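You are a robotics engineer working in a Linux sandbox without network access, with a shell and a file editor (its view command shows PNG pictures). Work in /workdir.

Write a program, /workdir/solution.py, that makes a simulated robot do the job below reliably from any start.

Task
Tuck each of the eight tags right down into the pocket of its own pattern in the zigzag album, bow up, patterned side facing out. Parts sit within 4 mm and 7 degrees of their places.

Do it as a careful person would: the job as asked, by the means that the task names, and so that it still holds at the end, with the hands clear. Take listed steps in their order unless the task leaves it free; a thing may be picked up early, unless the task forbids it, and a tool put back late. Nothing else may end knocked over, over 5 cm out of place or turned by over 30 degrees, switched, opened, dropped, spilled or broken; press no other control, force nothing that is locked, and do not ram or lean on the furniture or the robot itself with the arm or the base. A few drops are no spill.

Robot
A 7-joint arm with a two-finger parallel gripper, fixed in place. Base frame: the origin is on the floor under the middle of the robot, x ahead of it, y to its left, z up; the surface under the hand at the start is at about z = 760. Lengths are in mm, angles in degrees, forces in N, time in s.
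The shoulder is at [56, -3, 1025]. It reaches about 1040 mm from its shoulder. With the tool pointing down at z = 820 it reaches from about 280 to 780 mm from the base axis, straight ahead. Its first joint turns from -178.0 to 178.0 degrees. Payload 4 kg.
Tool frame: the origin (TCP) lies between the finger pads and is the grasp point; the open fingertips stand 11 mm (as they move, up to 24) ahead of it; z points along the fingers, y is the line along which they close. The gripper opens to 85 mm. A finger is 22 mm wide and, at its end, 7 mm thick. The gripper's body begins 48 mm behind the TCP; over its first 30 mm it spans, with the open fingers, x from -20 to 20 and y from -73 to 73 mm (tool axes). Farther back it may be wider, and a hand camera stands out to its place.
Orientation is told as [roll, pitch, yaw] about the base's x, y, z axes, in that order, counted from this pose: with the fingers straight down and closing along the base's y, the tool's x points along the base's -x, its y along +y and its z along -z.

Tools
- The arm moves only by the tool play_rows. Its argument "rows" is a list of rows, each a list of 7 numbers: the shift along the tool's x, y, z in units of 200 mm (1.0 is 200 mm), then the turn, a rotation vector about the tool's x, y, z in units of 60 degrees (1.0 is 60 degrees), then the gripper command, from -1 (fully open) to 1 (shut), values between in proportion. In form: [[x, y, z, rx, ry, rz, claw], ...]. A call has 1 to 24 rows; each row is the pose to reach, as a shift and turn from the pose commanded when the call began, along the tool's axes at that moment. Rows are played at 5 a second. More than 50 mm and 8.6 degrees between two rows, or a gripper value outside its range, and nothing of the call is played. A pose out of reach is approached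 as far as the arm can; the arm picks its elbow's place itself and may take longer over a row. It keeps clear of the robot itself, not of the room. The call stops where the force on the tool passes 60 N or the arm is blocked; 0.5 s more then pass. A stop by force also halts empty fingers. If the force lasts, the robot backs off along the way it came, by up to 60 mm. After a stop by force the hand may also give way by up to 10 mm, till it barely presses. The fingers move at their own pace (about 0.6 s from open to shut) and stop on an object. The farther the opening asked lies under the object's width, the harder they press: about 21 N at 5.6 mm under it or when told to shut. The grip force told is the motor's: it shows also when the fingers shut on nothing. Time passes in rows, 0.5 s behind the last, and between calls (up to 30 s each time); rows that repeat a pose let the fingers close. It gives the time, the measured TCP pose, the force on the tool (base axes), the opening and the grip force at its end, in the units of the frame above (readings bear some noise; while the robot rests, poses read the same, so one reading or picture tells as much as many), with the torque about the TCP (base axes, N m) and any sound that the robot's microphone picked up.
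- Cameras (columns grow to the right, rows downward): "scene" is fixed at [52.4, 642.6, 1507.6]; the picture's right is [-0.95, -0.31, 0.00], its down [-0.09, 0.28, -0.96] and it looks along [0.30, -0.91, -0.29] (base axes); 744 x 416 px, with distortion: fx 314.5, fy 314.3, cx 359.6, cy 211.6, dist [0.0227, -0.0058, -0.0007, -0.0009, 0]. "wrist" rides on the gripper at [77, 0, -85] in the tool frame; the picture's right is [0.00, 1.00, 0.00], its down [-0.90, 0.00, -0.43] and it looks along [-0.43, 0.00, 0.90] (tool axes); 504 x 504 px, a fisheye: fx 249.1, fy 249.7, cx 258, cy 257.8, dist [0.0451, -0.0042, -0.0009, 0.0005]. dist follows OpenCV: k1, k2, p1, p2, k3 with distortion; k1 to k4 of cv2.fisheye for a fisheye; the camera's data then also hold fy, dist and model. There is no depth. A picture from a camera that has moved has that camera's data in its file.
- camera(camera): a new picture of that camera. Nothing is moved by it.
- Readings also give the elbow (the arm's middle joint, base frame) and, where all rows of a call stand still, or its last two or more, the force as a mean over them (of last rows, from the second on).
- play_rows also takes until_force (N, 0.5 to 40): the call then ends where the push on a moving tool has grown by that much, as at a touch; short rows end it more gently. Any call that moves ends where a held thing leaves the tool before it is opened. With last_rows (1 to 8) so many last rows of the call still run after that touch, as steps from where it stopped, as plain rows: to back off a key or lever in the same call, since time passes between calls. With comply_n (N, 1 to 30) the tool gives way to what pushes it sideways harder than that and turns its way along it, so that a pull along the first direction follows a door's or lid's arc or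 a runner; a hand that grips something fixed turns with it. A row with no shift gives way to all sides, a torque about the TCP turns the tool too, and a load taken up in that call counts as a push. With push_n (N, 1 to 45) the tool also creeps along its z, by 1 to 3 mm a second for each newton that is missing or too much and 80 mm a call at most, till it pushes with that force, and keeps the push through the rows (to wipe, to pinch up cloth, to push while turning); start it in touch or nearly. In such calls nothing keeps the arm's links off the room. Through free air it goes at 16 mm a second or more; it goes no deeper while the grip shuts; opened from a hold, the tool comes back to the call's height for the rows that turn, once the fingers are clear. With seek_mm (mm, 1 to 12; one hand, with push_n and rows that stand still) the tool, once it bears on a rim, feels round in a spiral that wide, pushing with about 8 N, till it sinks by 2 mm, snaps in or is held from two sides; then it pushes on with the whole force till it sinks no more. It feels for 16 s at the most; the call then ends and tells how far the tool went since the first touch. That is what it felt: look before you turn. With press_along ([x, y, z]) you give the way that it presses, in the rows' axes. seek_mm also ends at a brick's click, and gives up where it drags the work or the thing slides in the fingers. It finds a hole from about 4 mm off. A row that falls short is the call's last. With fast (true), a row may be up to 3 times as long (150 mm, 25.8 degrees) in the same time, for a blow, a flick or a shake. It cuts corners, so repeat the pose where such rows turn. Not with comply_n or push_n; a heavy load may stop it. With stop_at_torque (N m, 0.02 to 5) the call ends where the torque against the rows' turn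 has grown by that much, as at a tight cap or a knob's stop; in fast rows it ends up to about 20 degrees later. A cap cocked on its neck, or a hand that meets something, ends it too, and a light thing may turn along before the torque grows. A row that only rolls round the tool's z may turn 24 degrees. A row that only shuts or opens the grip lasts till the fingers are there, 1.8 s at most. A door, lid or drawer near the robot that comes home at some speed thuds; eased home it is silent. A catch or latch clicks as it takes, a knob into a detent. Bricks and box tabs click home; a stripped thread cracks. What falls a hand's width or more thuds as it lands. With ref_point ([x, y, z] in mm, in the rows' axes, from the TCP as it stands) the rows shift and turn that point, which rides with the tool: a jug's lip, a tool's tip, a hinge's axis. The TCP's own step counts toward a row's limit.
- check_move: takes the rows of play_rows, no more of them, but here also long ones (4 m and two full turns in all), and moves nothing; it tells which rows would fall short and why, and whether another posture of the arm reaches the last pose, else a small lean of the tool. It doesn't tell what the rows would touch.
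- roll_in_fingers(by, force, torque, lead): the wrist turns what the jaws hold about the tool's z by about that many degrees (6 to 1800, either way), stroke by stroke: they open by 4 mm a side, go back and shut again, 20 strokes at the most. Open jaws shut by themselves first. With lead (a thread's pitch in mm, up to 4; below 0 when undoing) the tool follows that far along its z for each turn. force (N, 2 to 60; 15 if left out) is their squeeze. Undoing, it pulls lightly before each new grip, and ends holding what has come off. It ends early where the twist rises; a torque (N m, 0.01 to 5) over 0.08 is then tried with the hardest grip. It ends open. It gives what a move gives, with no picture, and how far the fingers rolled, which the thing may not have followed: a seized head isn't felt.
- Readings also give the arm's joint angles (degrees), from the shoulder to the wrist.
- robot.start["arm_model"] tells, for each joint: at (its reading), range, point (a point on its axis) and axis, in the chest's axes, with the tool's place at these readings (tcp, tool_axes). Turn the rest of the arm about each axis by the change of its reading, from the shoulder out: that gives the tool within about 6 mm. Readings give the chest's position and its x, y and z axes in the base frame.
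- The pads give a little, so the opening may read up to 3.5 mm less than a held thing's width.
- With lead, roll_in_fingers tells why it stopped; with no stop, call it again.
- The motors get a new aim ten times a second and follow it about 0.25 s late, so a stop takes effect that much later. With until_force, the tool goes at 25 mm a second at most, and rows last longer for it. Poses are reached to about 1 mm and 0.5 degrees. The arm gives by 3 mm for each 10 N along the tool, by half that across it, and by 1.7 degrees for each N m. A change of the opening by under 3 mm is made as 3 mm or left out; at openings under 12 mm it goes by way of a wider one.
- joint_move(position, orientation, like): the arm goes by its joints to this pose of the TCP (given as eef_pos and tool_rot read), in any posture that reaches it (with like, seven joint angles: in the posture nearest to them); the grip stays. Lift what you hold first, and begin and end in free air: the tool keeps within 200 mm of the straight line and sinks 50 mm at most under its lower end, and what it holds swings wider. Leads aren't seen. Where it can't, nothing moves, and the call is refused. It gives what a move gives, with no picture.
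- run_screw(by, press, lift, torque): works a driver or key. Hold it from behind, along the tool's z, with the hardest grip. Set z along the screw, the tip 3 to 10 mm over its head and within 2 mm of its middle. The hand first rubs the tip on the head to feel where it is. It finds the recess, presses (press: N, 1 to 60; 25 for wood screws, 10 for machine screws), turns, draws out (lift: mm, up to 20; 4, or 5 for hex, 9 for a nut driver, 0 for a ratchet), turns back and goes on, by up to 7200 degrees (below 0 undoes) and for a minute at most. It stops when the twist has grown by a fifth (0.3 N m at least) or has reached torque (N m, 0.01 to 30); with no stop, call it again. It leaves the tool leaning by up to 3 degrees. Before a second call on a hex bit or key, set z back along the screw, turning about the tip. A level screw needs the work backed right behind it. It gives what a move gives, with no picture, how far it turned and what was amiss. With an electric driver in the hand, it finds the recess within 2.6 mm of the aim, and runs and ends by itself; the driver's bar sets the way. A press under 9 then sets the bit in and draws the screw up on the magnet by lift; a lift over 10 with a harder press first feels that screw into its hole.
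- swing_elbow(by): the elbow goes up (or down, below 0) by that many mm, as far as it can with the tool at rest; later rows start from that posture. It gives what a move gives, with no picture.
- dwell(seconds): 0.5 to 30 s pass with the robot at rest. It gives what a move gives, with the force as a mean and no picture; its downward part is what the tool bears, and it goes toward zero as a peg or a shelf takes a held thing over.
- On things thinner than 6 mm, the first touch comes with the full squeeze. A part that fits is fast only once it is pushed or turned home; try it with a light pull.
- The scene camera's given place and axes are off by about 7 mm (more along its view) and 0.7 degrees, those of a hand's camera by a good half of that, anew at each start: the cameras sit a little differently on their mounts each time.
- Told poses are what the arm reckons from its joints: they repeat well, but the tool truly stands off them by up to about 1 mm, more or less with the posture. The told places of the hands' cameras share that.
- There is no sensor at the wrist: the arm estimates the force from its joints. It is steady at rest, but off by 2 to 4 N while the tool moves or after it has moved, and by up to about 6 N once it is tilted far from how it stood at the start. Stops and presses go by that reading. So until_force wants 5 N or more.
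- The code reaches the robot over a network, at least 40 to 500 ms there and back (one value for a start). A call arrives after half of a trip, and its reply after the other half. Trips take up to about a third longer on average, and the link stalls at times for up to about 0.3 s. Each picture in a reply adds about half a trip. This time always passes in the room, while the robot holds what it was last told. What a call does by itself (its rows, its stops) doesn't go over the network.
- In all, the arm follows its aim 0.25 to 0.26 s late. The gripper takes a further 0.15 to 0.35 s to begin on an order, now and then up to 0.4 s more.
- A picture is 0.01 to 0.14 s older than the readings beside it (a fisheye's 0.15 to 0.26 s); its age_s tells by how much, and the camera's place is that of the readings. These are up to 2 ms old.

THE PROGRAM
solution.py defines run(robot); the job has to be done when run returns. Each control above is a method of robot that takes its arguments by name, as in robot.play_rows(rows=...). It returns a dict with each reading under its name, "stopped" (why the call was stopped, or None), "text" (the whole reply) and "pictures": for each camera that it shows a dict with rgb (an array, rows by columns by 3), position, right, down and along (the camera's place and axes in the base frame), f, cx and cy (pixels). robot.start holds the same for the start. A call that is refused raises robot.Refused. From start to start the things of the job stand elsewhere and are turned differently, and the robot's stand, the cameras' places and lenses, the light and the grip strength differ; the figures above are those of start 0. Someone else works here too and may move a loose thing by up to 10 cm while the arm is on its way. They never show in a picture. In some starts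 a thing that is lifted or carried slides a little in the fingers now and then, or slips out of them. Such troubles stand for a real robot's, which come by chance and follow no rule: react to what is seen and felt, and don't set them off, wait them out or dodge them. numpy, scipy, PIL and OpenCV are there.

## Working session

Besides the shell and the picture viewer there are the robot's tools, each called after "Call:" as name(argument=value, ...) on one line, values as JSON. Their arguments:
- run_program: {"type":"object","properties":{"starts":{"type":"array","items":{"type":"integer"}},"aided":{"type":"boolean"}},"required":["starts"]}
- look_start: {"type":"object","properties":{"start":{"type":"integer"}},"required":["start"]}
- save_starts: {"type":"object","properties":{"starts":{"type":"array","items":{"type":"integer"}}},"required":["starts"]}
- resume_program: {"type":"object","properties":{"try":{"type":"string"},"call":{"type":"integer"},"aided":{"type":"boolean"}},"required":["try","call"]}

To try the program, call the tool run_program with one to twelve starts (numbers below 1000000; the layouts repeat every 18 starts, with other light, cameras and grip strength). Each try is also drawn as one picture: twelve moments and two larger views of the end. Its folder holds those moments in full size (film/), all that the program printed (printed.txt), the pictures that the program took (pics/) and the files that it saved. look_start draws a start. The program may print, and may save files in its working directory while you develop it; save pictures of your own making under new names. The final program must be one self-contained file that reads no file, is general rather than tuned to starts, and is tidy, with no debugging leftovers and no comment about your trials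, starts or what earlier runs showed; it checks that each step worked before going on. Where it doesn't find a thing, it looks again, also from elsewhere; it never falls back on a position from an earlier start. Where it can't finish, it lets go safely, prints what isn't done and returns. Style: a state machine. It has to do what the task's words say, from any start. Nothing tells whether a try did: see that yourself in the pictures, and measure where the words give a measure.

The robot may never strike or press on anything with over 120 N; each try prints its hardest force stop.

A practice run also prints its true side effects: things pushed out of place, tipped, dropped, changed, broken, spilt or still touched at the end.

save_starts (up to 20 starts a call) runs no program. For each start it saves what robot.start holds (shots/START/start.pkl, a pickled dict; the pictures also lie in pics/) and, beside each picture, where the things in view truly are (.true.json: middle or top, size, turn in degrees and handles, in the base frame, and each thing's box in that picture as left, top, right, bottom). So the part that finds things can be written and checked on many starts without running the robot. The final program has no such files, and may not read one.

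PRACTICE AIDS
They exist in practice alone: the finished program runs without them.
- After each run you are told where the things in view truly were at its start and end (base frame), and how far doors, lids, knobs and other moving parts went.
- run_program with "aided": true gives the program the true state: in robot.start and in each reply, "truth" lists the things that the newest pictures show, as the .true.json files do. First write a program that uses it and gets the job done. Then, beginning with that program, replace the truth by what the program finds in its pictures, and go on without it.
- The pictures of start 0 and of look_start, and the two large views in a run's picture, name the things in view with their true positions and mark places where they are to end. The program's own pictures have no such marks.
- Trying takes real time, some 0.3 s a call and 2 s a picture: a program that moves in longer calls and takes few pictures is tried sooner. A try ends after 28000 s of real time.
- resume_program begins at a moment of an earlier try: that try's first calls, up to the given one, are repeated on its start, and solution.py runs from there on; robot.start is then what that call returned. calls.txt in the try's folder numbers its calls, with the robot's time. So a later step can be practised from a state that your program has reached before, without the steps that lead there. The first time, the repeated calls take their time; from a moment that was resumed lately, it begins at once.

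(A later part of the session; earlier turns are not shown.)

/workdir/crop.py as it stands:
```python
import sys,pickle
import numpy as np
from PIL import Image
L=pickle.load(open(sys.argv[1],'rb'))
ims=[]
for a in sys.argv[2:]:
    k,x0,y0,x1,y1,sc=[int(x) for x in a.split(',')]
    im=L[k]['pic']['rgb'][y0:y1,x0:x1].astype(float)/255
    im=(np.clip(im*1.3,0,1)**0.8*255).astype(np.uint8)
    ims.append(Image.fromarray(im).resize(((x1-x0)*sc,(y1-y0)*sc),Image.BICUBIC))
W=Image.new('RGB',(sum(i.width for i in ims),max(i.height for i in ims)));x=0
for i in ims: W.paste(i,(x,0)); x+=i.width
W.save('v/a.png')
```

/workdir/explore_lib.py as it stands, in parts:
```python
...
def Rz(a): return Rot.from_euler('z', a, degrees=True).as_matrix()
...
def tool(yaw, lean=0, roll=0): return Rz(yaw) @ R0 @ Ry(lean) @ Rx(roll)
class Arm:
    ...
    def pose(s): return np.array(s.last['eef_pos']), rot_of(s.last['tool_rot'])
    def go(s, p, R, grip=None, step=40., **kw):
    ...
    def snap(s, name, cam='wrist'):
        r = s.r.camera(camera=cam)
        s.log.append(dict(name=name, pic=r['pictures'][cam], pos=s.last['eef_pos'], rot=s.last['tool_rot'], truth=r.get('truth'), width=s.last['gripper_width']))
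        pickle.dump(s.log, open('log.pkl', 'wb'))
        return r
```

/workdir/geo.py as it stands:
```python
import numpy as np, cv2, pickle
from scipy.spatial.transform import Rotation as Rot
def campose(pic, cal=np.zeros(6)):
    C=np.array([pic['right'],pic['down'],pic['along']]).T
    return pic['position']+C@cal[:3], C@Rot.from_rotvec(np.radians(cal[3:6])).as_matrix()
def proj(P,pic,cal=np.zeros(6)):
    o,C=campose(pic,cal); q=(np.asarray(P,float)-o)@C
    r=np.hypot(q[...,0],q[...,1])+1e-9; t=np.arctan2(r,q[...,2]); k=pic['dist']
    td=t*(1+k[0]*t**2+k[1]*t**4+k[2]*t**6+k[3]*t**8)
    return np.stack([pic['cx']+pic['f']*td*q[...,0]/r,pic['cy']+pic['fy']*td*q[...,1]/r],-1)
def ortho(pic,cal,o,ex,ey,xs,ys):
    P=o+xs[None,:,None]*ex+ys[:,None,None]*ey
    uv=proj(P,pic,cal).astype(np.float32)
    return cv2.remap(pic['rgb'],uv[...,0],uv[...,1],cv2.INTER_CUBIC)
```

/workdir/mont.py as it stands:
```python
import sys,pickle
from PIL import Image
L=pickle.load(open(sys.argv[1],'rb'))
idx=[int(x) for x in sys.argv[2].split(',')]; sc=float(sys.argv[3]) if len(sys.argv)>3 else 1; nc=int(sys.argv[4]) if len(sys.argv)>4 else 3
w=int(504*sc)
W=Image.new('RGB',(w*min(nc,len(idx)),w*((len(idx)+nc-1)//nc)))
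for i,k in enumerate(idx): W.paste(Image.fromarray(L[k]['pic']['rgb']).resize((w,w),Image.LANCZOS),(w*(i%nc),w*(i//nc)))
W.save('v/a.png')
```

View /workdir/v/b.png

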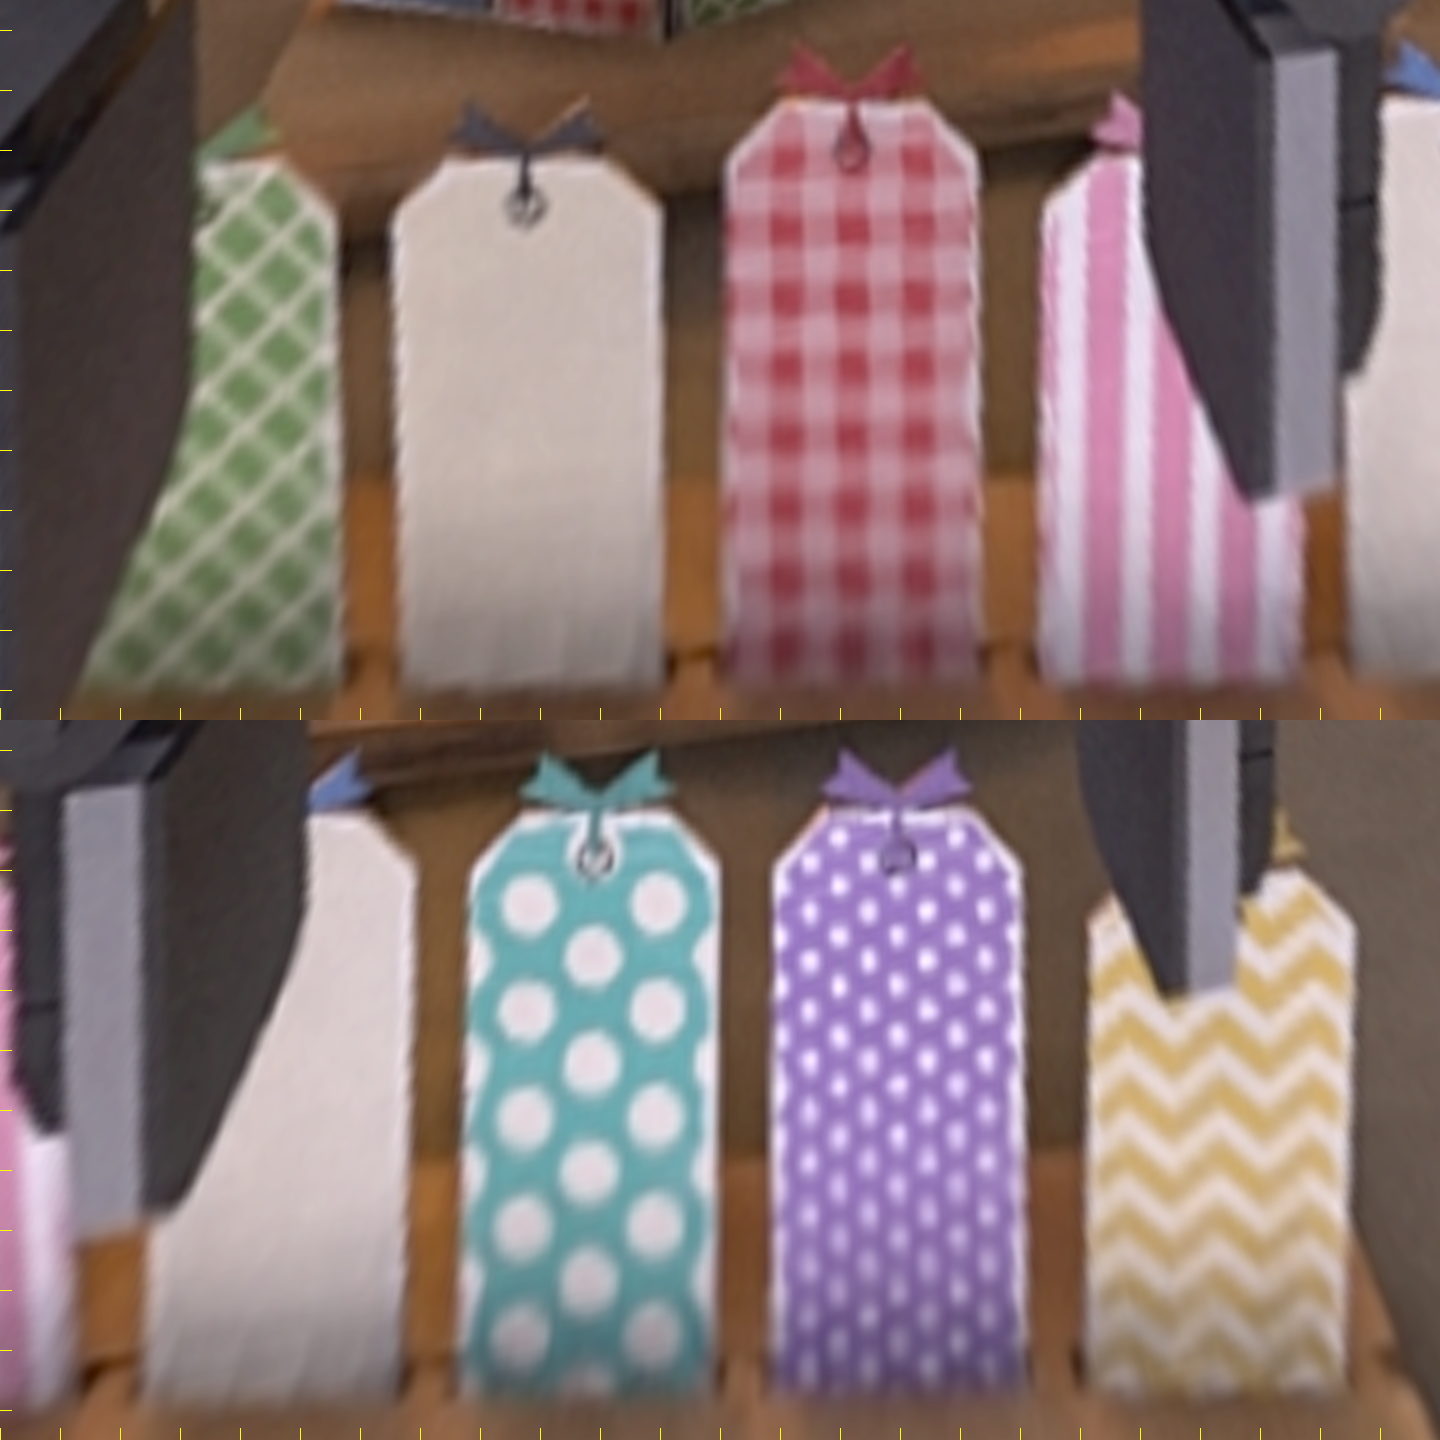

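View /workdir/v/a.png

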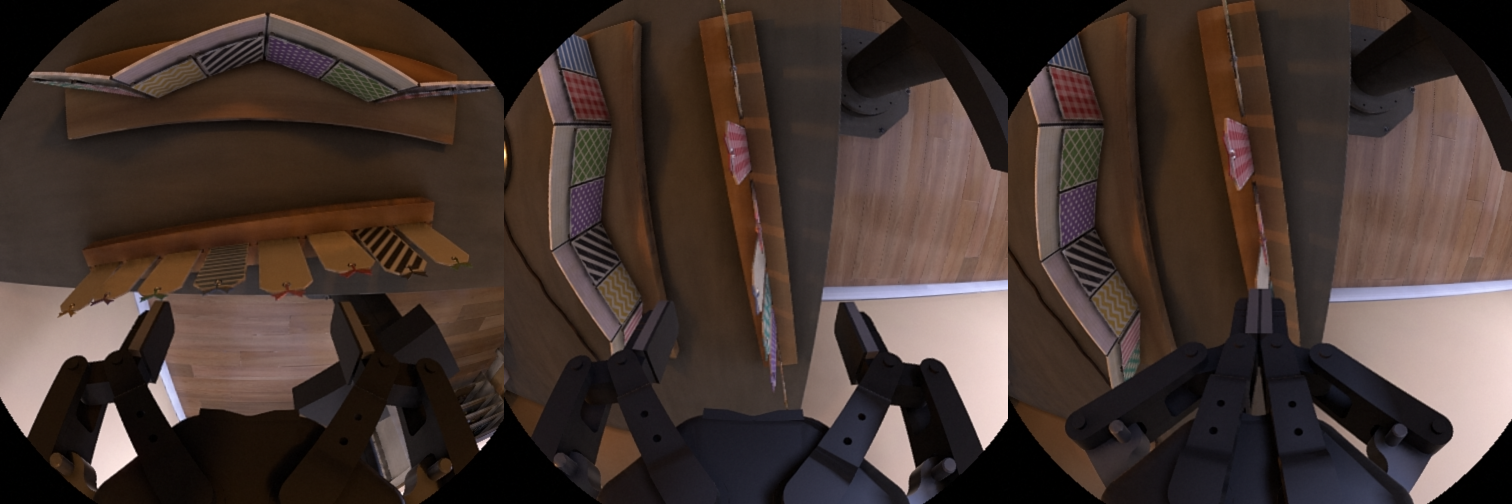

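```bash
cd /workdir; cat explore_lib.py > solution.py; cat >> solution.py <<'E'
def run(robot):
    a = Arm(robot)
    T = {t['name']: t for t in robot.start['truth']}
    z = np.array([0, 0, 1.]); bias = np.array([.55, -.28, .1])
    A = np.array([634.96, -140.94, 0]); u = np.array([.7071, .7071, 0]); n = np.array([-.7071, .7071, 0])
    b = np.radians(18)
    H = np.array([A + u * (i - 2) * 111.8 * np.cos(b) + n * 111.8 * np.sin(b) * (i % 2 - .5) for i in range(5)])
    B = np.array([519, -12, 0.]); ub = Rz(54) @ [1, 0, 0]
    def fine(p, R, **kw):
        a.go(p + bias, R, **kw)
        a.go(p + bias, R)
    def show(name):
        r = a.snap(name)
        print(name, [(t['name'], t['centre'], t['yaw'], t['tilt'], t['foot_top_z']) for t in r['truth'] if t['name'][:3] in ('red', 'poc', 'slo')], a.last['gripper_force'])
    a.last = robot.joint_move(position=[450, -30, 1000], orientation=[0, 0, -126], like=[0, 15, 0, 90, 0, 75, 50])
    P = B + ub * -78
    a.go(P + z * 920, tool(-126), grip=0.3); show('hover')
    fine(P + z * 879, tool(-126)); show('around')
    a.go(P + z * 879 + bias, tool(-126), grip=1); a.last = robot.dwell(seconds=1); show('shut')
    a.go(P + z * 910 + bias, tool(-126)); show('lift')
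    a.go(P + z * 1000 + bias, tool(-126)); show('up'); a.snap('upscene', 'scene')
    t = (H[1] - H[0]) / 111.8; m = np.array([-t[1], t[0], 0]); Q = (H[0] + H[1]) / 2 + t * 27 + m * 2.6
    R = tool(45 + 18 - 180)
    a.go(Q + z * 1000 + m * 5, R); show('over')
    fine(Q + z * (845 + 113) + m * 4, R); show('pre4')
    fine(Q + z * (845 + 113), R); show('pre0')
    for h in (838, 830, 810, 790, 784, 781, 778, 775):
        a.go(Q + z * (h + 113) + bias, R, until_force=8); show('in%d' % h)
        if a.last['stopped']: print(a.last['text']); break
    p, _ = a.pose()
    a.go(p, R, grip=0.5); a.last = robot.dwell(seconds=1); show('open')
    a.go(p + z * 60, R); show('away')
    a.go(A + n * 40 + u * -80 + z * 940, tool(-45), grip=-1); show('front')
    for nm, lean, yaw, pos in (('c1', -25, -45, A + n * -10 + u * 30 + z * 905), ('c2', -35, -27, A + n * -25 + u * 60 + z * 905)):
        a.go(pos + z * 30, tool(yaw, lean)); a.go(pos, tool(yaw, lean), until_force=8); show(nm)
    a.go(pos + z * 60, tool(-45))
E
```

```text
(no output)
```

Call:
run_program(starts=[11], aided=true)

```text
start 11: the program ran to its end; ended at 49 s after 46 calls; force stops 0; side effects: none; picture: runs/004_start11/film.png
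truly, at the start (base frame, mm): teal pocket tag middle [567.0, 49.0, 822.0], turned -126.0 degrees; pink pocket tag middle [501.0, -31.0, 822.0], turned -126.0 degrees; yellow pocket tag middle [625.0, 136.0, 822.0], turned -126.0 degrees; black pocket tag middle [440.0, -115.0, 822.0], turned 54.0 degrees; purple pocket tag middle [598.0, 91.0, 822.0], turned -126.0 degrees; green pocket tag middle [409.0, -157.0, 822.0], turned -126.0 degrees; red pocket tag middle [475.0, -76.0, 822.0], turned -126.0 degrees; blue pocket tag middle [536.0, 7.0, 822.0], turned 54.0 degrees; slotted batten middle [519.0, -12.0, 773.0], turned -126.0 degrees; pocket album middle [633.0, -138.0, 812.0], turned -135.0 degrees
truly, at the end (base frame, mm): teal pocket tag middle [568.0, 49.0, 822.0], turned -126.0 degrees; pink pocket tag middle [502.0, -32.0, 822.0], turned -126.0 degrees; yellow pocket tag middle [625.0, 136.0, 822.0], turned -126.0 degrees; black pocket tag middle [440.0, -116.0, 822.0], turned 54.0 degrees; purple pocket tag middle [598.0, 91.0, 822.0], turned -126.0 degrees; green pocket tag middle [410.0, -158.0, 822.0], turned -126.0 degrees; red pocket tag middle [533.0, -229.0, 844.0], turned -117.0 degrees; blue pocket tag middle [537.0, 7.0, 822.0], turned 54.0 degrees; pocket album middle [633.0, -138.0, 812.0], turned -135.0 degrees; slotted batten middle [520.0, -13.0, 773.0], turned -126.0 degrees; metal table lamp middle [732.0, -400.0, 1081.0], turned -135.0 degrees; metal table lamp cord middle [950.0, -38.0, 769.0]; lamp button middle [686.0, -412.0, 789.0], slid to -0.0 (shut 0.0, open 4.0); lamp shade middle [732.0, -400.0, 1289.0], turned to 0.0 degrees (shut 0.0, open 360.0)
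truly, parts that move: lamp button slides from 0 (shut) to 4 (open) mm: -0 at the start, -0 to -0 on the way, -0 at the end; album cover turns from 0 (shut) to 194 (open) degrees: 139.3 at the start, 139.3 to 139.3 on the way, 139.3 at the end; lamp shade turns from 0 (shut) to 360 (open) degrees: 0 at the start, 0 to 0 on the way, 0 at the end
130.0]
chest position: [-0.1, 0.1, 1024.7]
chest axes: [[1.0, 0.0, 0.0], [0.0, 1.0, 0.0], [0.0, 0.0, 1.0]]
stopped in row 2: the force on the tool changed by as much as was asked; the commanded pose now lies on the row's line, as far along as the tool got
go [ 533.3 -228.9  901.2] [533.3, -229.0, 901.1] [0.1, -0.1, -117.0] [-24.6, 36.5, 2.2, 82.5, -1.4, 60.9, 90.0] None [1.4, -0.5, 0.9] 20.8 []
open [('red pocket tag', [533.0, -229.0, 844.0], -117.0, 0, [788.0, 901.0]), ('pocket album', [633.0, -138.0, 812.0], -135.0, 0, [760.0, 864.0]), ('slotted batten', [520.0, -13.0, 773.0], -126.0, 0, [760.0, 786.0])] 0.1
go [ 533.3 -228.9  961.2] [533.3, -228.8, 961.2] [0.1, -0.1, -117.0] [-24.7, 33.0, 2.0, 76.9, -1.0, 70.0, 89.7] None [2.7, 1.0, 0.1] 20.8 []
away [('red pocket tag', [533.0, -229.0, 844.0], -117.0, 0, [788.0, 901.0]), ('pocket album', [633.0, -138.0, 812.0], -135.0, 0, [760.0, 864.0]), ('slotted batten', [520.0, -13.0, 773.0], -126.0, 0, [760.0, 786.0])] 0.1
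go [ 550.1 -169.2  940. ] [550.9, -168.9, 940.3] [0.1, 0.2, -44.8] [-29.2, 34.8, -16.9, 79.8, 10.2, 67.1, 146.3] None [1.4, -0.5, 2.3] 84.8 []
front [('red pocket tag', [533.0, -229.0, 844.0], -117.0, 0, [788.0, 901.0]), ('pocket album', [633.0, -138.0, 812.0], -135.0, 0, [760.0, 864.0]), ('slotted batten', [520.0, -13.0, 773.0], -126.0, 0, [760.0, 786.0])] 0.0
go [ 663.2 -126.8  935. ] [662.9, -127.3, 935.2] [-0.1, -25.1, -45.3] [-6.8, 34.8, -4.6, 84.9, 27.9, 44.5, 120.7] None [2.8, -0.1, -0.9] 84.8 []
go [ 663.2 -126.8  905. ] [663.0, -126.9, 904.8] [-0.1, -25.1, -44.8] [-6.2, 36.9, -3.7, 87.4, 29.5, 40.2, 118.7] None [2.0, -0.7, -0.6] 84.8 []
c1 [('red pocket tag', [533.0, -229.0, 844.0], -117.0, 0, [788.0, 901.0]), ('pocket album', [633.0, -138.0, 812.0], -135.0, 0, [760.0, 864.0]), ('slotted batten', [520.0, -13.0, 773.0], -126.0, 0, [760.0, 786.0])] 0.0
go [ 695.1 -116.2  935. ] [694.9, -115.7, 935.4] [0.4, -34.8, -27.4] [-7.5, 33.0, -4.7, 94.1, 38.3, 25.0, 125.9] None [2.6, -0.8, 1.0] 84.8 []
go [ 695.1 -116.2  905. ] [695.2, -117.0, 904.6] [-0.2, -35.0, -26.7] [-5.1, 35.5, -0.8, 96.3, 41.4, 20.1, 122.1] None [2.0, 0.9, -0.7] 84.8 []
c2 [('red pocket tag', [533.0, -229.0, 844.0], -117.0, 0, [788.0, 901.0]), ('pocket album', [633.0, -138.0, 812.0], -135.0, 0, [760.0, 864.0]), ('slotted batten', [520.0, -13.0, 773.0], -126.0, 0, [760.0, 786.0])] 0.0
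go [ 695.1 -116.2  965. ] [695.4, -116.3, 965.0] [0.4, -0.2, -44.8] [-15.7, 52.7, -16.6, 39.9, 12.9, 88.2, 140.3] None [1.8, 0.0, -1.1] 84.8 []
```

```bash
cd /workdir; grep -E "^go|^(hover|around|shut|lift|up|over|pre|in)" runs/004_start11/printed.txt | sed -e "s/, ('pocket album.*\]/]/; s/('red pocket tag', //" | head -32 | cut -c1-170;  python3 mont.py runs/004_start11/log.pkl 1,2,4,7,8,9 1
```

```text
go [473.2 -75.1 920. ] [472.7, -75.1, 920.3] [0.4, -0.2, -126.0] [-9.9, 22.7, 0.6, 102.9, 0.2, 54.1, 64.3] None [1.6, 0.4, 0.1] 30.4 []
hover [[475.0, -76.0, 822.0], -126.0, 3, [766.0, 879.0]), ('slotted batten', [519.0, -12.0, 773.0], -126.0, 0, [760.0, 786.0])] 0.1
go [473.7 -75.4 879.1] [473.7, -75.1, 879.0] [-0.2, 0.0, -126.0] [-10.4, 26.8, 0.2, 105.6, -0.3, 47.8, 64.8] None [2.7, 0.8, 2.1] 30.4 []
go [473.7 -75.4 879.1] [473.9, -75.1, 879.3] [-0.2, 0.0, -126.0] [-10.4, 26.7, 0.2, 105.6, -0.3, 47.8, 64.8] None [2.8, 1.0, 2.1] 30.4 []
around [[475.0, -76.0, 822.0], -126.0, 3, [766.0, 879.0]), ('slotted batten', [519.0, -12.0, 773.0], -126.0, 0, [760.0, 786.0])] 0.1
go [473.7 -75.4 879.1] [473.8, -76.0, 879.2] [0.0, 0.3, -126.0] [-10.7, 26.6, 0.1, 105.9, -0.4, 47.3, 65.0] None [0.4, 1.8, 0.7] 1.6 []
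shut [[474.0, -75.0, 822.0], -126.0, 0, [766.0, 879.0]), ('slotted batten', [519.0, -12.0, 773.0], -126.0, 0, [760.0, 786.0])] 33.9
go [473.7 -75.4 910.1] [474.1, -75.2, 909.8] [0.3, -0.1, -126.1] [-10.1, 23.8, 0.3, 103.5, 0.2, 52.5, 64.1] None [3.7, -0.5, -1.1] 1.6 []
lift [[474.0, -75.0, 853.0], -126.0, 0, [796.0, 910.0]), ('slotted batten', [520.0, -13.0, 773.0], -126.0, 0, [760.0, 786.0])] 33.2
go [ 473.7  -75.4 1000.1] [473.8, -75.0, 1000.1] [0.3, -0.1, -126.0] [-10.2, 17.6, 0.0, 94.1, 0.3, 68.1, 64.1] None [1.1, -0.3, -0.4] 1.6 []
up [[474.0, -75.0, 943.0], -126.0, 0, [887.0, 1000.0]), ('slotted batten', [520.0, -13.0, 773.0], -126.0, 0, [760.0, 786.0])] 33.6
go [ 527.7 -226.2 1000. ] [528.3, -227.1, 998.7] [-0.5, 0.0, -117.1] [-24.4, 31.2, 2.9, 72.9, -1.6, 76.5, 90.2] None [1.9, 1.5, 0.6] 1.6 []
over [[528.0, -227.0, 942.0], -117.0, 1, [885.0, 999.0])] 34.0
go [ 529.1 -226.9  958.1] [529.4, -225.9, 958.5] [0.0, 0.2, -116.6] [-24.6, 32.6, 2.4, 78.2, -1.6, 69.3, 90.6] None [2.3, -0.7, -0.2] 1.6 []
go [ 529.1 -226.9  958.1] [529.0, -227.2, 958.1] [0.2, -0.3, -117.1] [-24.2, 32.5, 2.7, 78.4, -1.3, 69.0, 89.9] None [3.0, 0.4, 0.2] 1.6 []
pre4 [[529.0, -227.0, 901.0], -117.0, 1, [845.0, 958.0])] 33.5
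go [ 532.7 -228.8  958.1] [532.3, -228.6, 958.0] [0.0, 0.2, -117.0] [-24.7, 33.1, 2.5, 77.4, -1.7, 69.6, 90.3] None [1.4, 0.0, -0.6] 1.6 []
go [ 532.7 -228.8  958.1] [532.8, -228.6, 958.0] [0.0, 0.2, -117.1] [-24.6, 33.2, 2.5, 77.2, -1.7, 69.7, 90.2] None [1.9, -1.1, -0.5] 1.6 []
pre0 [[533.0, -228.0, 901.0], -117.0, 0, [845.0, 958.0])] 33.1
go [ 532.7 -228.8  951.1] [532.8, -229.4, 951.6] [-0.3, -0.3, -117.0] [-24.3, 33.8, 2.7, 77.4, -1.2, 69.2, 89.9] None [2.3, 1.6, 2.1] 1.6 []
in838 [[533.0, -229.0, 895.0], -117.0, 1, [838.0, 952.0])] 34.4
go [ 532.7 -228.8  943.1] [532.4, -228.9, 942.9] [0.2, -0.1, -117.0] [-24.5, 33.8, 2.5, 79.0, -1.4, 67.1, 90.1] None [1.1, 0.8, -0.1] 1.6 []
in830 [[533.0, -229.0, 886.0], -117.0, 0, [830.0, 943.0])] 33.7
go [ 532.7 -228.8  923.1] [532.8, -228.3, 923.5] [0.0, 0.3, -117.0] [-24.8, 35.0, 2.2, 80.7, -1.8, 64.3, 90.4] None [1.4, -0.8, 1.4] 1.6 []
in810 [[533.0, -228.0, 867.0], -117.0, 0, [810.0, 923.0])] 34.2
go [ 532.7 -228.8  903.1] [533.0, -229.0, 902.8] [0.1, -0.1, -117.0] [-24.6, 36.3, 2.2, 82.6, -1.4, 61.0, 90.0] None [1.5, 0.2, -0.1] 1.6 []
in790 [[533.0, -229.0, 846.0], -117.0, 0, [789.0, 902.0])] 33.8
go [ 532.7 -228.8  897.1] [533.3, -228.9, 901.2] [0.1, -0.1, -117.0] [-24.6, 36.4, 2.2, 82.5, -1.3, 60.9, 90.0] stopped in row 2: the force on the tool changed by as much
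in784 [[533.0, -229.0, 845.0], -117.0, 0, [788.0, 901.0])] 33.8
go [ 533.3 -228.9  901.2] [533.3, -229.0, 901.1] [0.1, -0.1, -117.0] [-24.6, 36.5, 2.2, 82.5, -1.4, 60.9, 90.0] None [1.4, -0.5, 0.9] 20.8 []
go [ 533.3 -228.9  961.2] [533.3, -228.8, 961.2] [0.1, -0.1, -117.0] [-24.7, 33.0, 2.0, 76.9, -1.0, 70.0, 89.7] None [2.7, 1.0, 0.1] 20.8 []
go [ 550.1 -169.2  940. ] [550.9, -168.9, 940.3] [0.1, 0.2, -44.8] [-29.2, 34.8, -16.9, 79.8, 10.2, 67.1, 146.3] None [1.4, -0.5, 2.3] 84.8 []
```

View /workdir/v/a.png

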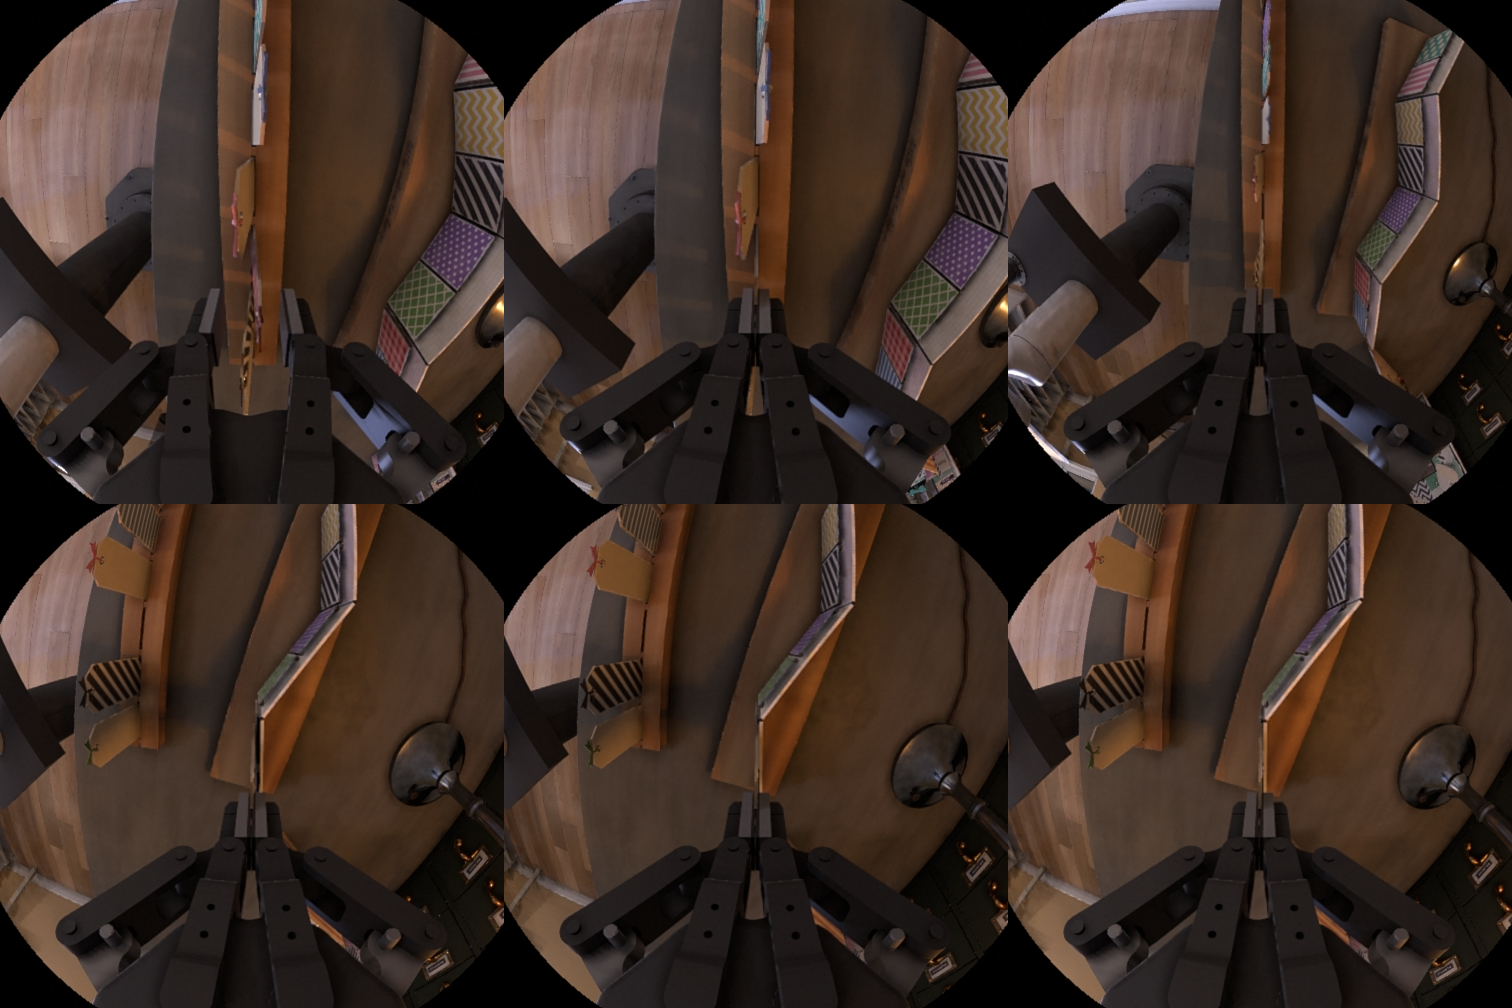

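```bash
cd /workdir; grep -A8 "^clock" runs/004_start11/printed.txt | cut -c1-150 | head -9; python3 -c "
import pickle
print([(i,l['name']) for i,l in enumerate(pickle.load(open('runs/004_start11/log.pkl','rb')))])"; python3 crop.py runs/004_start11/log.pkl 4,225,200,285,345,6 6,225,200,285,345,6 7,225,200,285,345,6 16,225,200,285,345,6; cp v/a.png v/b.png; python3 mont.py runs/004_start11/log.pkl 17,18,19 1
```

```text
clock: 31.3
eef_pos: [533.3, -228.9, 901.2]
tool_rot: [0.1, -0.1, -117.0]
contact_force: [1.4, -0.3, 1.4]
torque: [0.09, 0.25, -0.01]
gripper_width: 1.6
gripper_force: 33.8
joint angles: [-24.6, 36.4, 2.2, 82.5, -1.3, 60.9, 90.0]
elbow: [284.9, -109.1, 1363.0]
[(0, 'hover'), (1, 'around'), (2, 'shut'), (3, 'lift'), (4, 'up'), (5, 'upscene'), (6, 'over'), (7, 'pre4'), (8, 'pre0'), (9, 'in838'), (10, 'in830'), (11, 'in810'), (12, 'in790'), (13, 'in784'), (14, 'open'), (15, 'away'), (16, 'front'), (17, 'c1'), (18, 'c2')]Traceback (most recent call last):
  File "/workdir/mont.py", line 7, in <module>
    for i,k in enumerate(idx): W.paste(Image.fromarray(L[k]['pic']['rgb']).resize((w,w),Image.LANCZOS),(w*(i%nc),w*(i//nc)))
                                                       ~^^^
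IndexError: list index out of range
```

View /workdir/v/b.png

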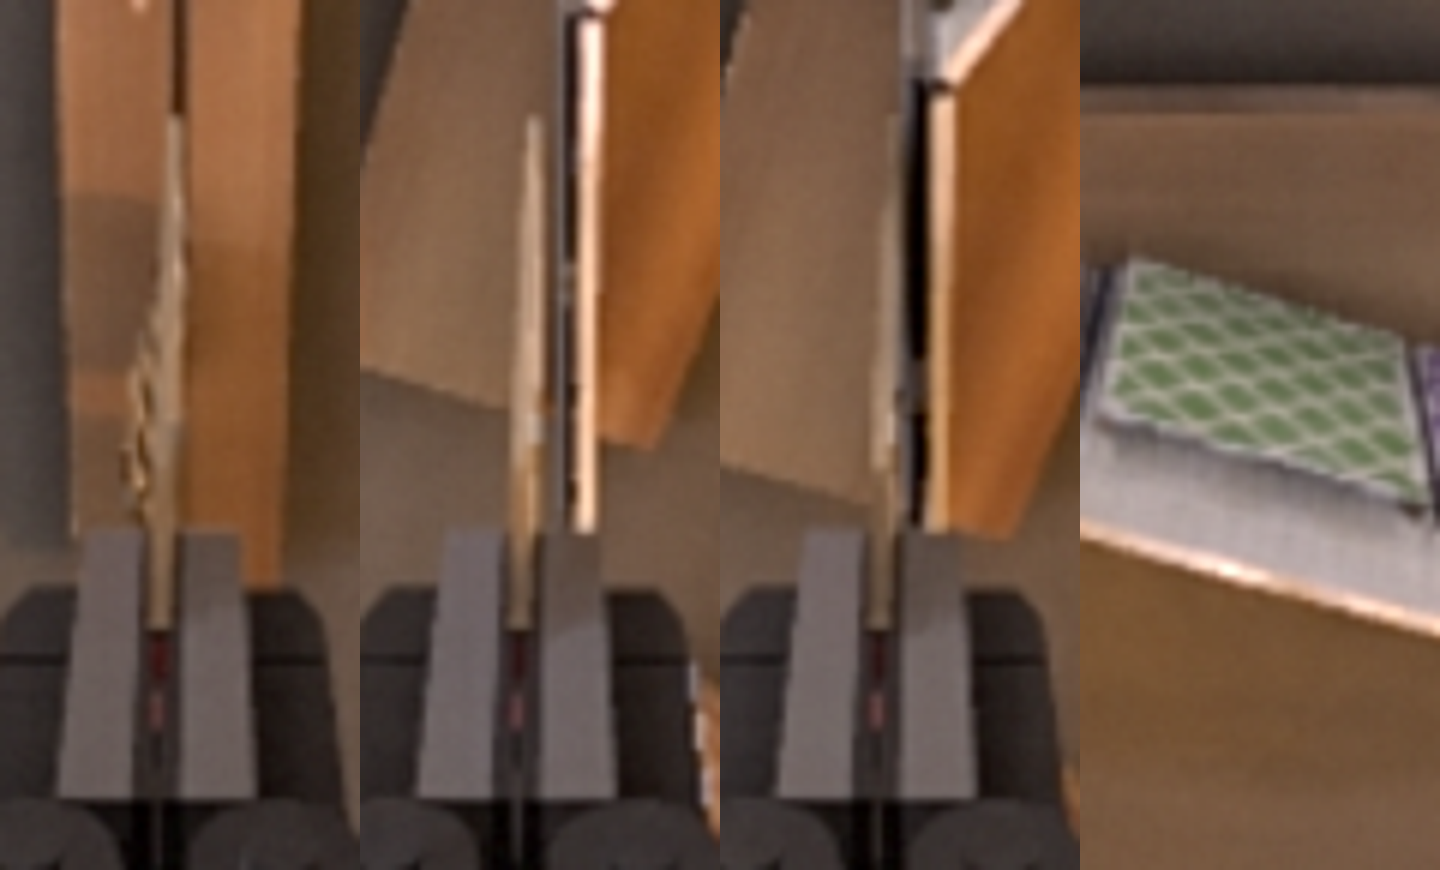

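View /workdir/v/a.png

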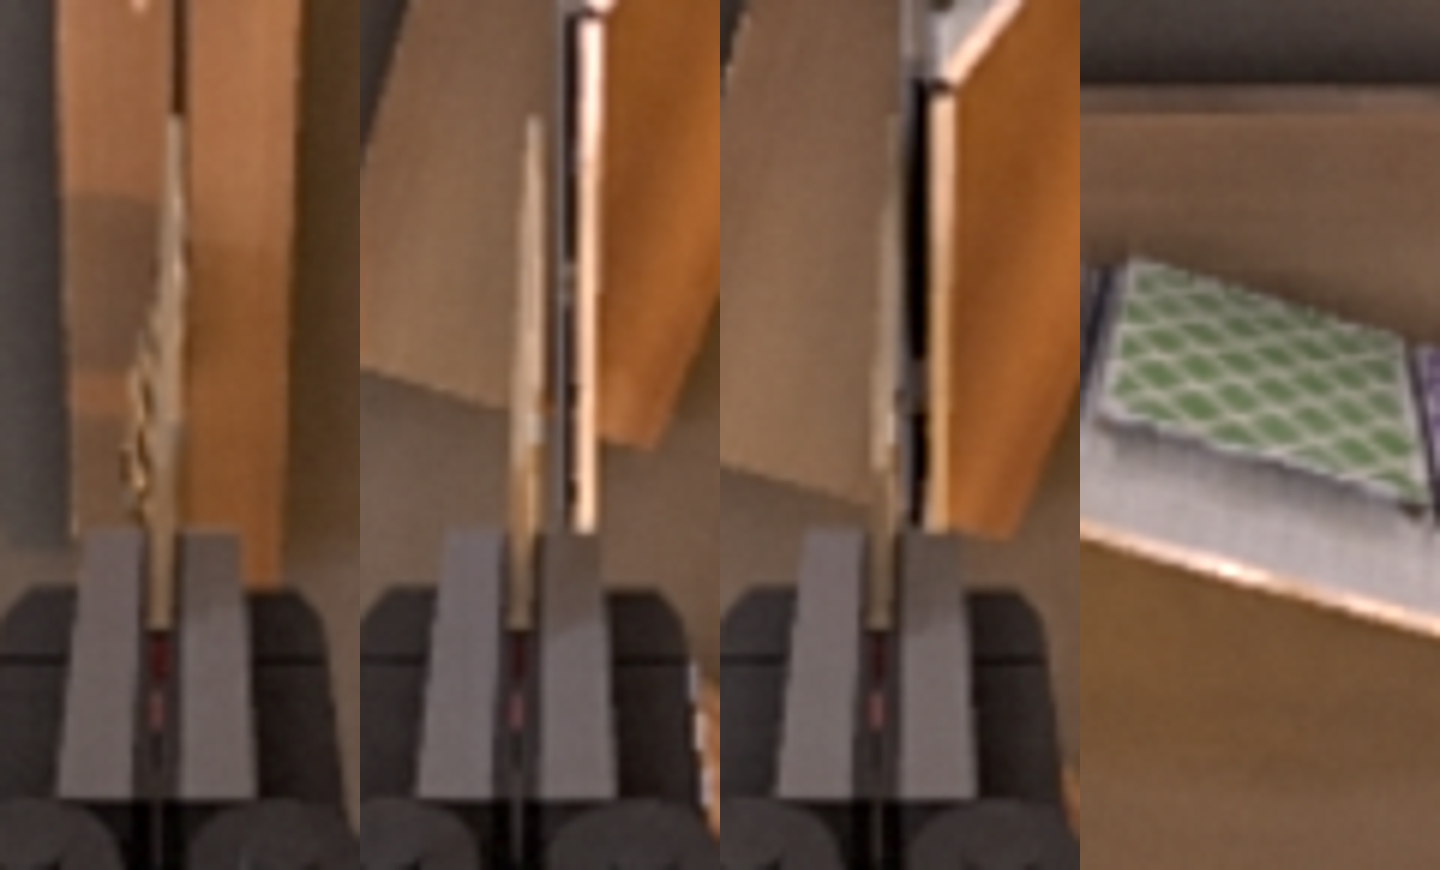

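```bash
cd /workdir; cat > t4.py <<'E'
from geo import *
from PIL import Image
L=pickle.load(open('runs/004_start11/log.pkl','rb'));x=np.load('x11.npy')
A=np.array([634.96,-140.94,0]);u=np.array([.7071,.7071,0]);n=np.array([-.7071,.7071,0]);b=np.radians(18)
H=np.array([A+u*(i-2)*111.8*np.cos(b)+n*111.8*np.sin(b)*(i%2-.5) for i in range(5)])
def fr(i):
    t=(H[i+1]-H[i])/111.8;return (H[i]+H[i+1])/2,t,np.array([-t[1],t[0],0])
def tone(im): return (np.clip(im/255*1.4,0,1)**.8*255).astype(np.uint8)
ims=[]
c,t,m=fr(0);ims.append(tone(ortho(L[16]['pic'],x[:6],c+m*2.6,t,np.array([0,0,1.]),np.arange(-60,60,1/6),np.arange(910,770,-1/6))))
c,t,m=fr(2)
for k in (17,18): print(campose(L[k]['pic'],x[:6])[0]@m-c@m,campose(L[k]['pic'],x[:6])[0]@t-c@t,campose(L[k]['pic'],x[:6])[0][2])
ims.append(tone(ortho(L[18]['pic'],x[:6],c+m*5,t,np.array([0,0,1.]),np.arange(-60,60,1/6),np.arange(910,770,-1/6))))
for im in ims: im[-12:,::60]=(255,255,0);im[::60,:12]=(255,255,0)
top=tone(ortho(L[18]['pic'],x[:6],c+[0,0,841],t,-m,np.arange(-60,60,1/12),np.arange(-15,15,1/12)));top[-12:,::60]=(255,255,0);top[::60,:12]=(255,255,0)
Image.fromarray(np.vstack([np.hstack(ims),top])).save('v/a.png')
E
python3 t4.py
```

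```text
104.80975781003644 10.97305028243224 952.4895283474443
93.28791829608815 0.1519524497840905 932.3426443358568
```

View /workdir/v/a.png

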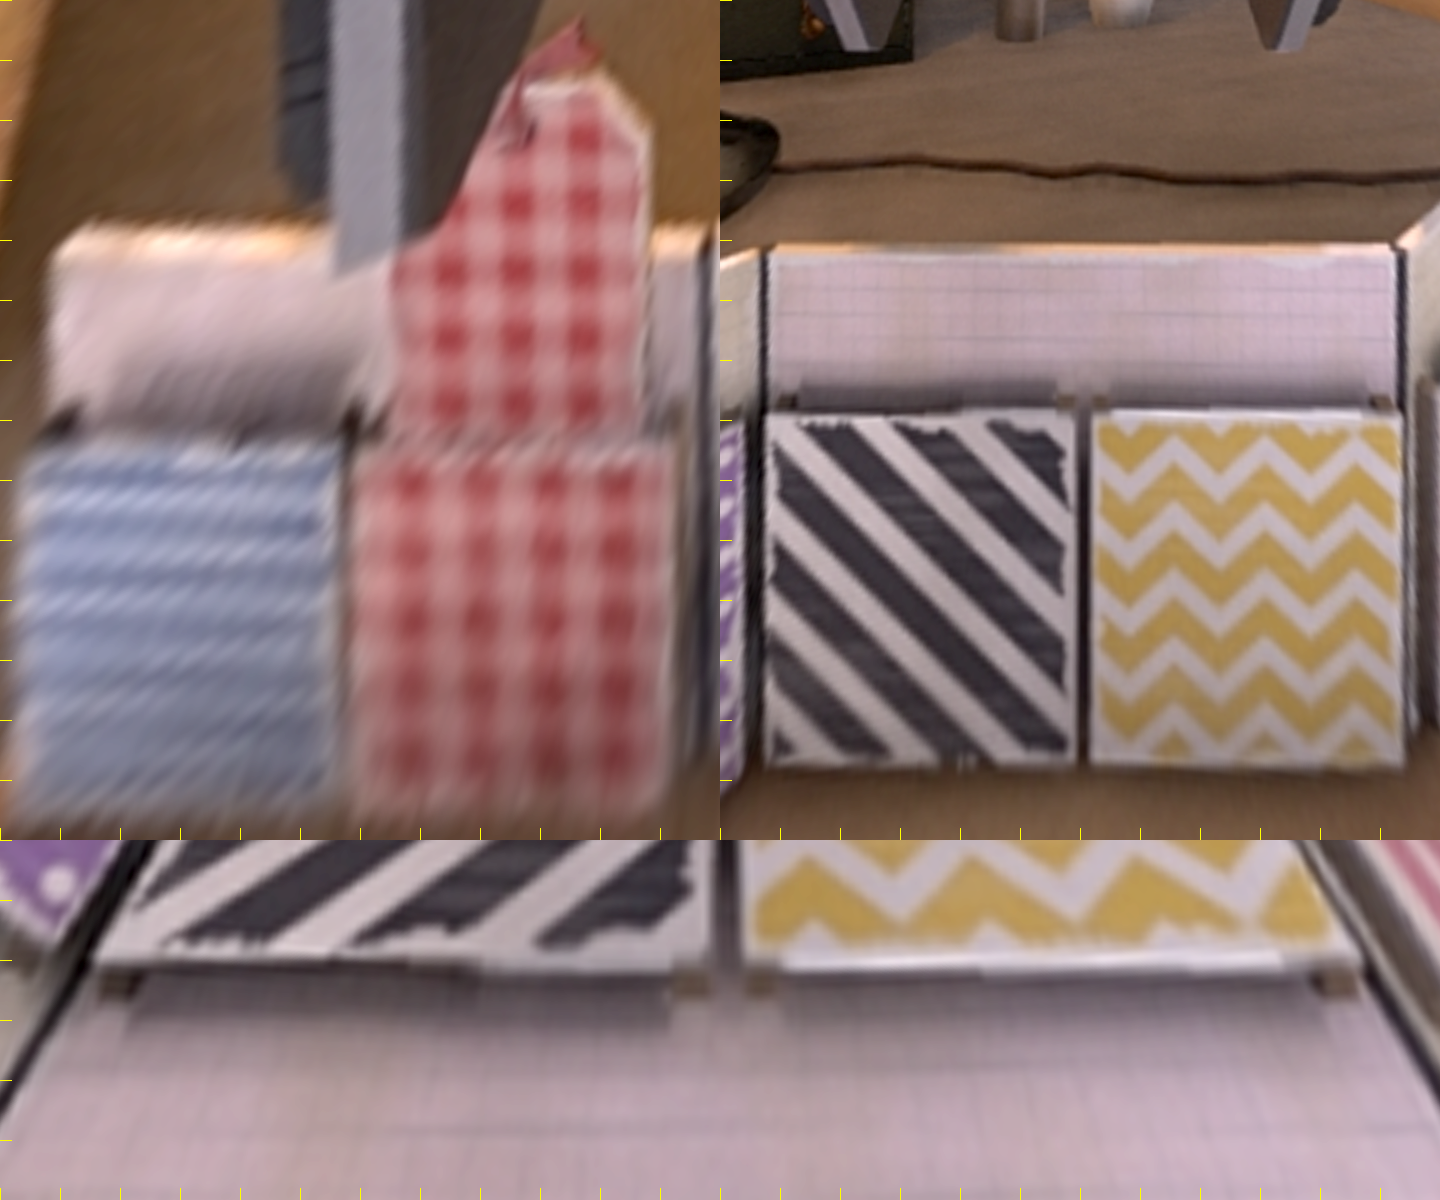

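```bash
cd /workdir; cat explore_lib.py > solution.py; cat >> solution.py <<'E'
class Arm2(Arm):
    def go(s, p, R, grip=None, step=40., hold=1, tag='', **kw):
        if grip is not None: s.grip = grip
        p = np.array(p, float)
        p0, Ra = s.cmd
        d = Ra.T @ (p - p0); w = Rot.from_matrix(Ra.T @ R).as_rotvec(degrees=True)
        n = int(max(1, np.ceil(np.linalg.norm(d) / step), np.ceil(np.linalg.norm(w) / 8)))
        rows = [list(d * (i + 1) / n / 200) + list(w * (i + 1) / n / 60) + [s.grip] for i in range(n)]
        rows += [rows[-1]] * hold
        s.last = s.r.play_rows(rows=[[float(x) for x in r] for r in rows], **kw)
        q, Q = s.pose()
        s.cmd = (p, R) if not s.last['stopped'] else (q, Q)
        print('%-8s d=%5.1f' % (tag, np.linalg.norm(d)), 'err', np.round(q - p, 1), np.round(Rot.from_matrix(Q @ R.T).as_rotvec(degrees=True), 2), 'z', q[2], 'F', s.last['contact_force'], s.last['torque'], (s.last['stopped'] or '')[:30])
def run(robot):
    a = Arm2(robot)
    z = np.array([0, 0, 1.]); bias = np.array([.55, -.28, .1])
    A = np.array([634.96, -140.94, 0]); u = np.array([.7071, .7071, 0]); n = np.array([-.7071, .7071, 0])
    b = np.radians(18)
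    H = np.array([A + u * (i - 2) * 111.8 * np.cos(b) + n * 111.8 * np.sin(b) * (i % 2 - .5) for i in range(5)])
    B = np.array([519, -12, 0.]); ub = Rz(54) @ [1, 0, 0]
    def show(name):
        r = a.snap(name)
        print('    ', name, [(t['centre'], t['yaw'], t['tilt'], t['foot_top_z'][0]) for t in r['truth'] if t['name'][:3] in ('tea', 'poc') and 'page' not in t['name']], a.last['gripper_width'])
    a.last = robot.joint_move(position=[450, -30, 1000], orientation=[0, 0, 54], like=[0, 15, 0, 90, 0, 75, -125])
    a.cmd = (np.array([450, -30, 1000.]), tool(54))
    rng = np.random.default_rng(0); p = a.cmd[0]
    for d in (0, 0, 30, 30, 0, 0.5, 0.5, 0.5, 1, 1, 1, 2, 2, 2, 5, 5, 5, 10, 10, 10, 0):
        v = rng.normal(size=3); p = p + v / np.linalg.norm(v) * d; a.go(p, tool(54))
    a.go(p - z * 10, tool(54), step=1); a.go(p - z * 20, tool(54), step=1, until_force=6); a.go(p - z * 30, tool(54), step=1, until_force=6)
    P = B + ub * 78
    LEAN = -25
    a.go(P + z * 940, tool(54, LEAN), grip=0.3); show('hover'); a.snap('sc', 'scene')
    a.go(P + z * 879, tool(54, LEAN), until_force=8); show('around'); a.snap('sc', 'scene')
    a.go(P + z * 879, tool(54, LEAN), grip=1, hold=5); show('shut')
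    a.go(P + z * 1000, tool(54, LEAN)); show('up')
    t = (H[4] - H[3]) / 111.8; m = np.array([-t[1], t[0], 0]); Q = (H[3] + H[4]) / 2 + t * 27 + m * 2.6 + bias
    R = tool(27, LEAN)
    a.go(Q + z * 1000 + m * 25, R); show('over')
    a.go(Q + z * 963 + m * 5, R); show('pre5')
    for k in (1, 0, -1, -2, -3, -4, 0):
        a.go(Q + z * 963 + m * k, R, step=1, hold=3, tag='m%d' % k); show('m%d' % k)
    a.go(Q + z * 963 + m * 3, R, step=1)
    a.go(Q + z * 948 + m * 3, R, step=1, until_force=6, tag='rim'); show('rim')
    a.go(Q + z * 963 + m * 3, R)
    a.go(Q + z * 963 + t * 4, R)
    a.go(Q + z * 948 + t * 4, R, step=1, until_force=6, tag='gusset'); show('gusset')
    a.go(Q + z * 963 + t * 4, R); show('after')
    a.go(Q + z * 963, R)
    a.go(Q + z * 945, R, step=1, until_force=6, tag='enter'); show('enter')
    a.go(Q + z * 905, R, step=5, until_force=6, tag='down'); show('down')
    for h in (902, 900, 898, 896, 894):
        a.go(Q + z * h, R, step=1, hold=3, tag='z%d' % h); show('z%d' % h)
    a.go(Q + z * 901, R, step=1)
    a.go(Q + z * 901, R, grip=0.5, hold=5); show('open')
    a.go(Q + z * 961, R); show('away')
E
```

```text
(no output)
```

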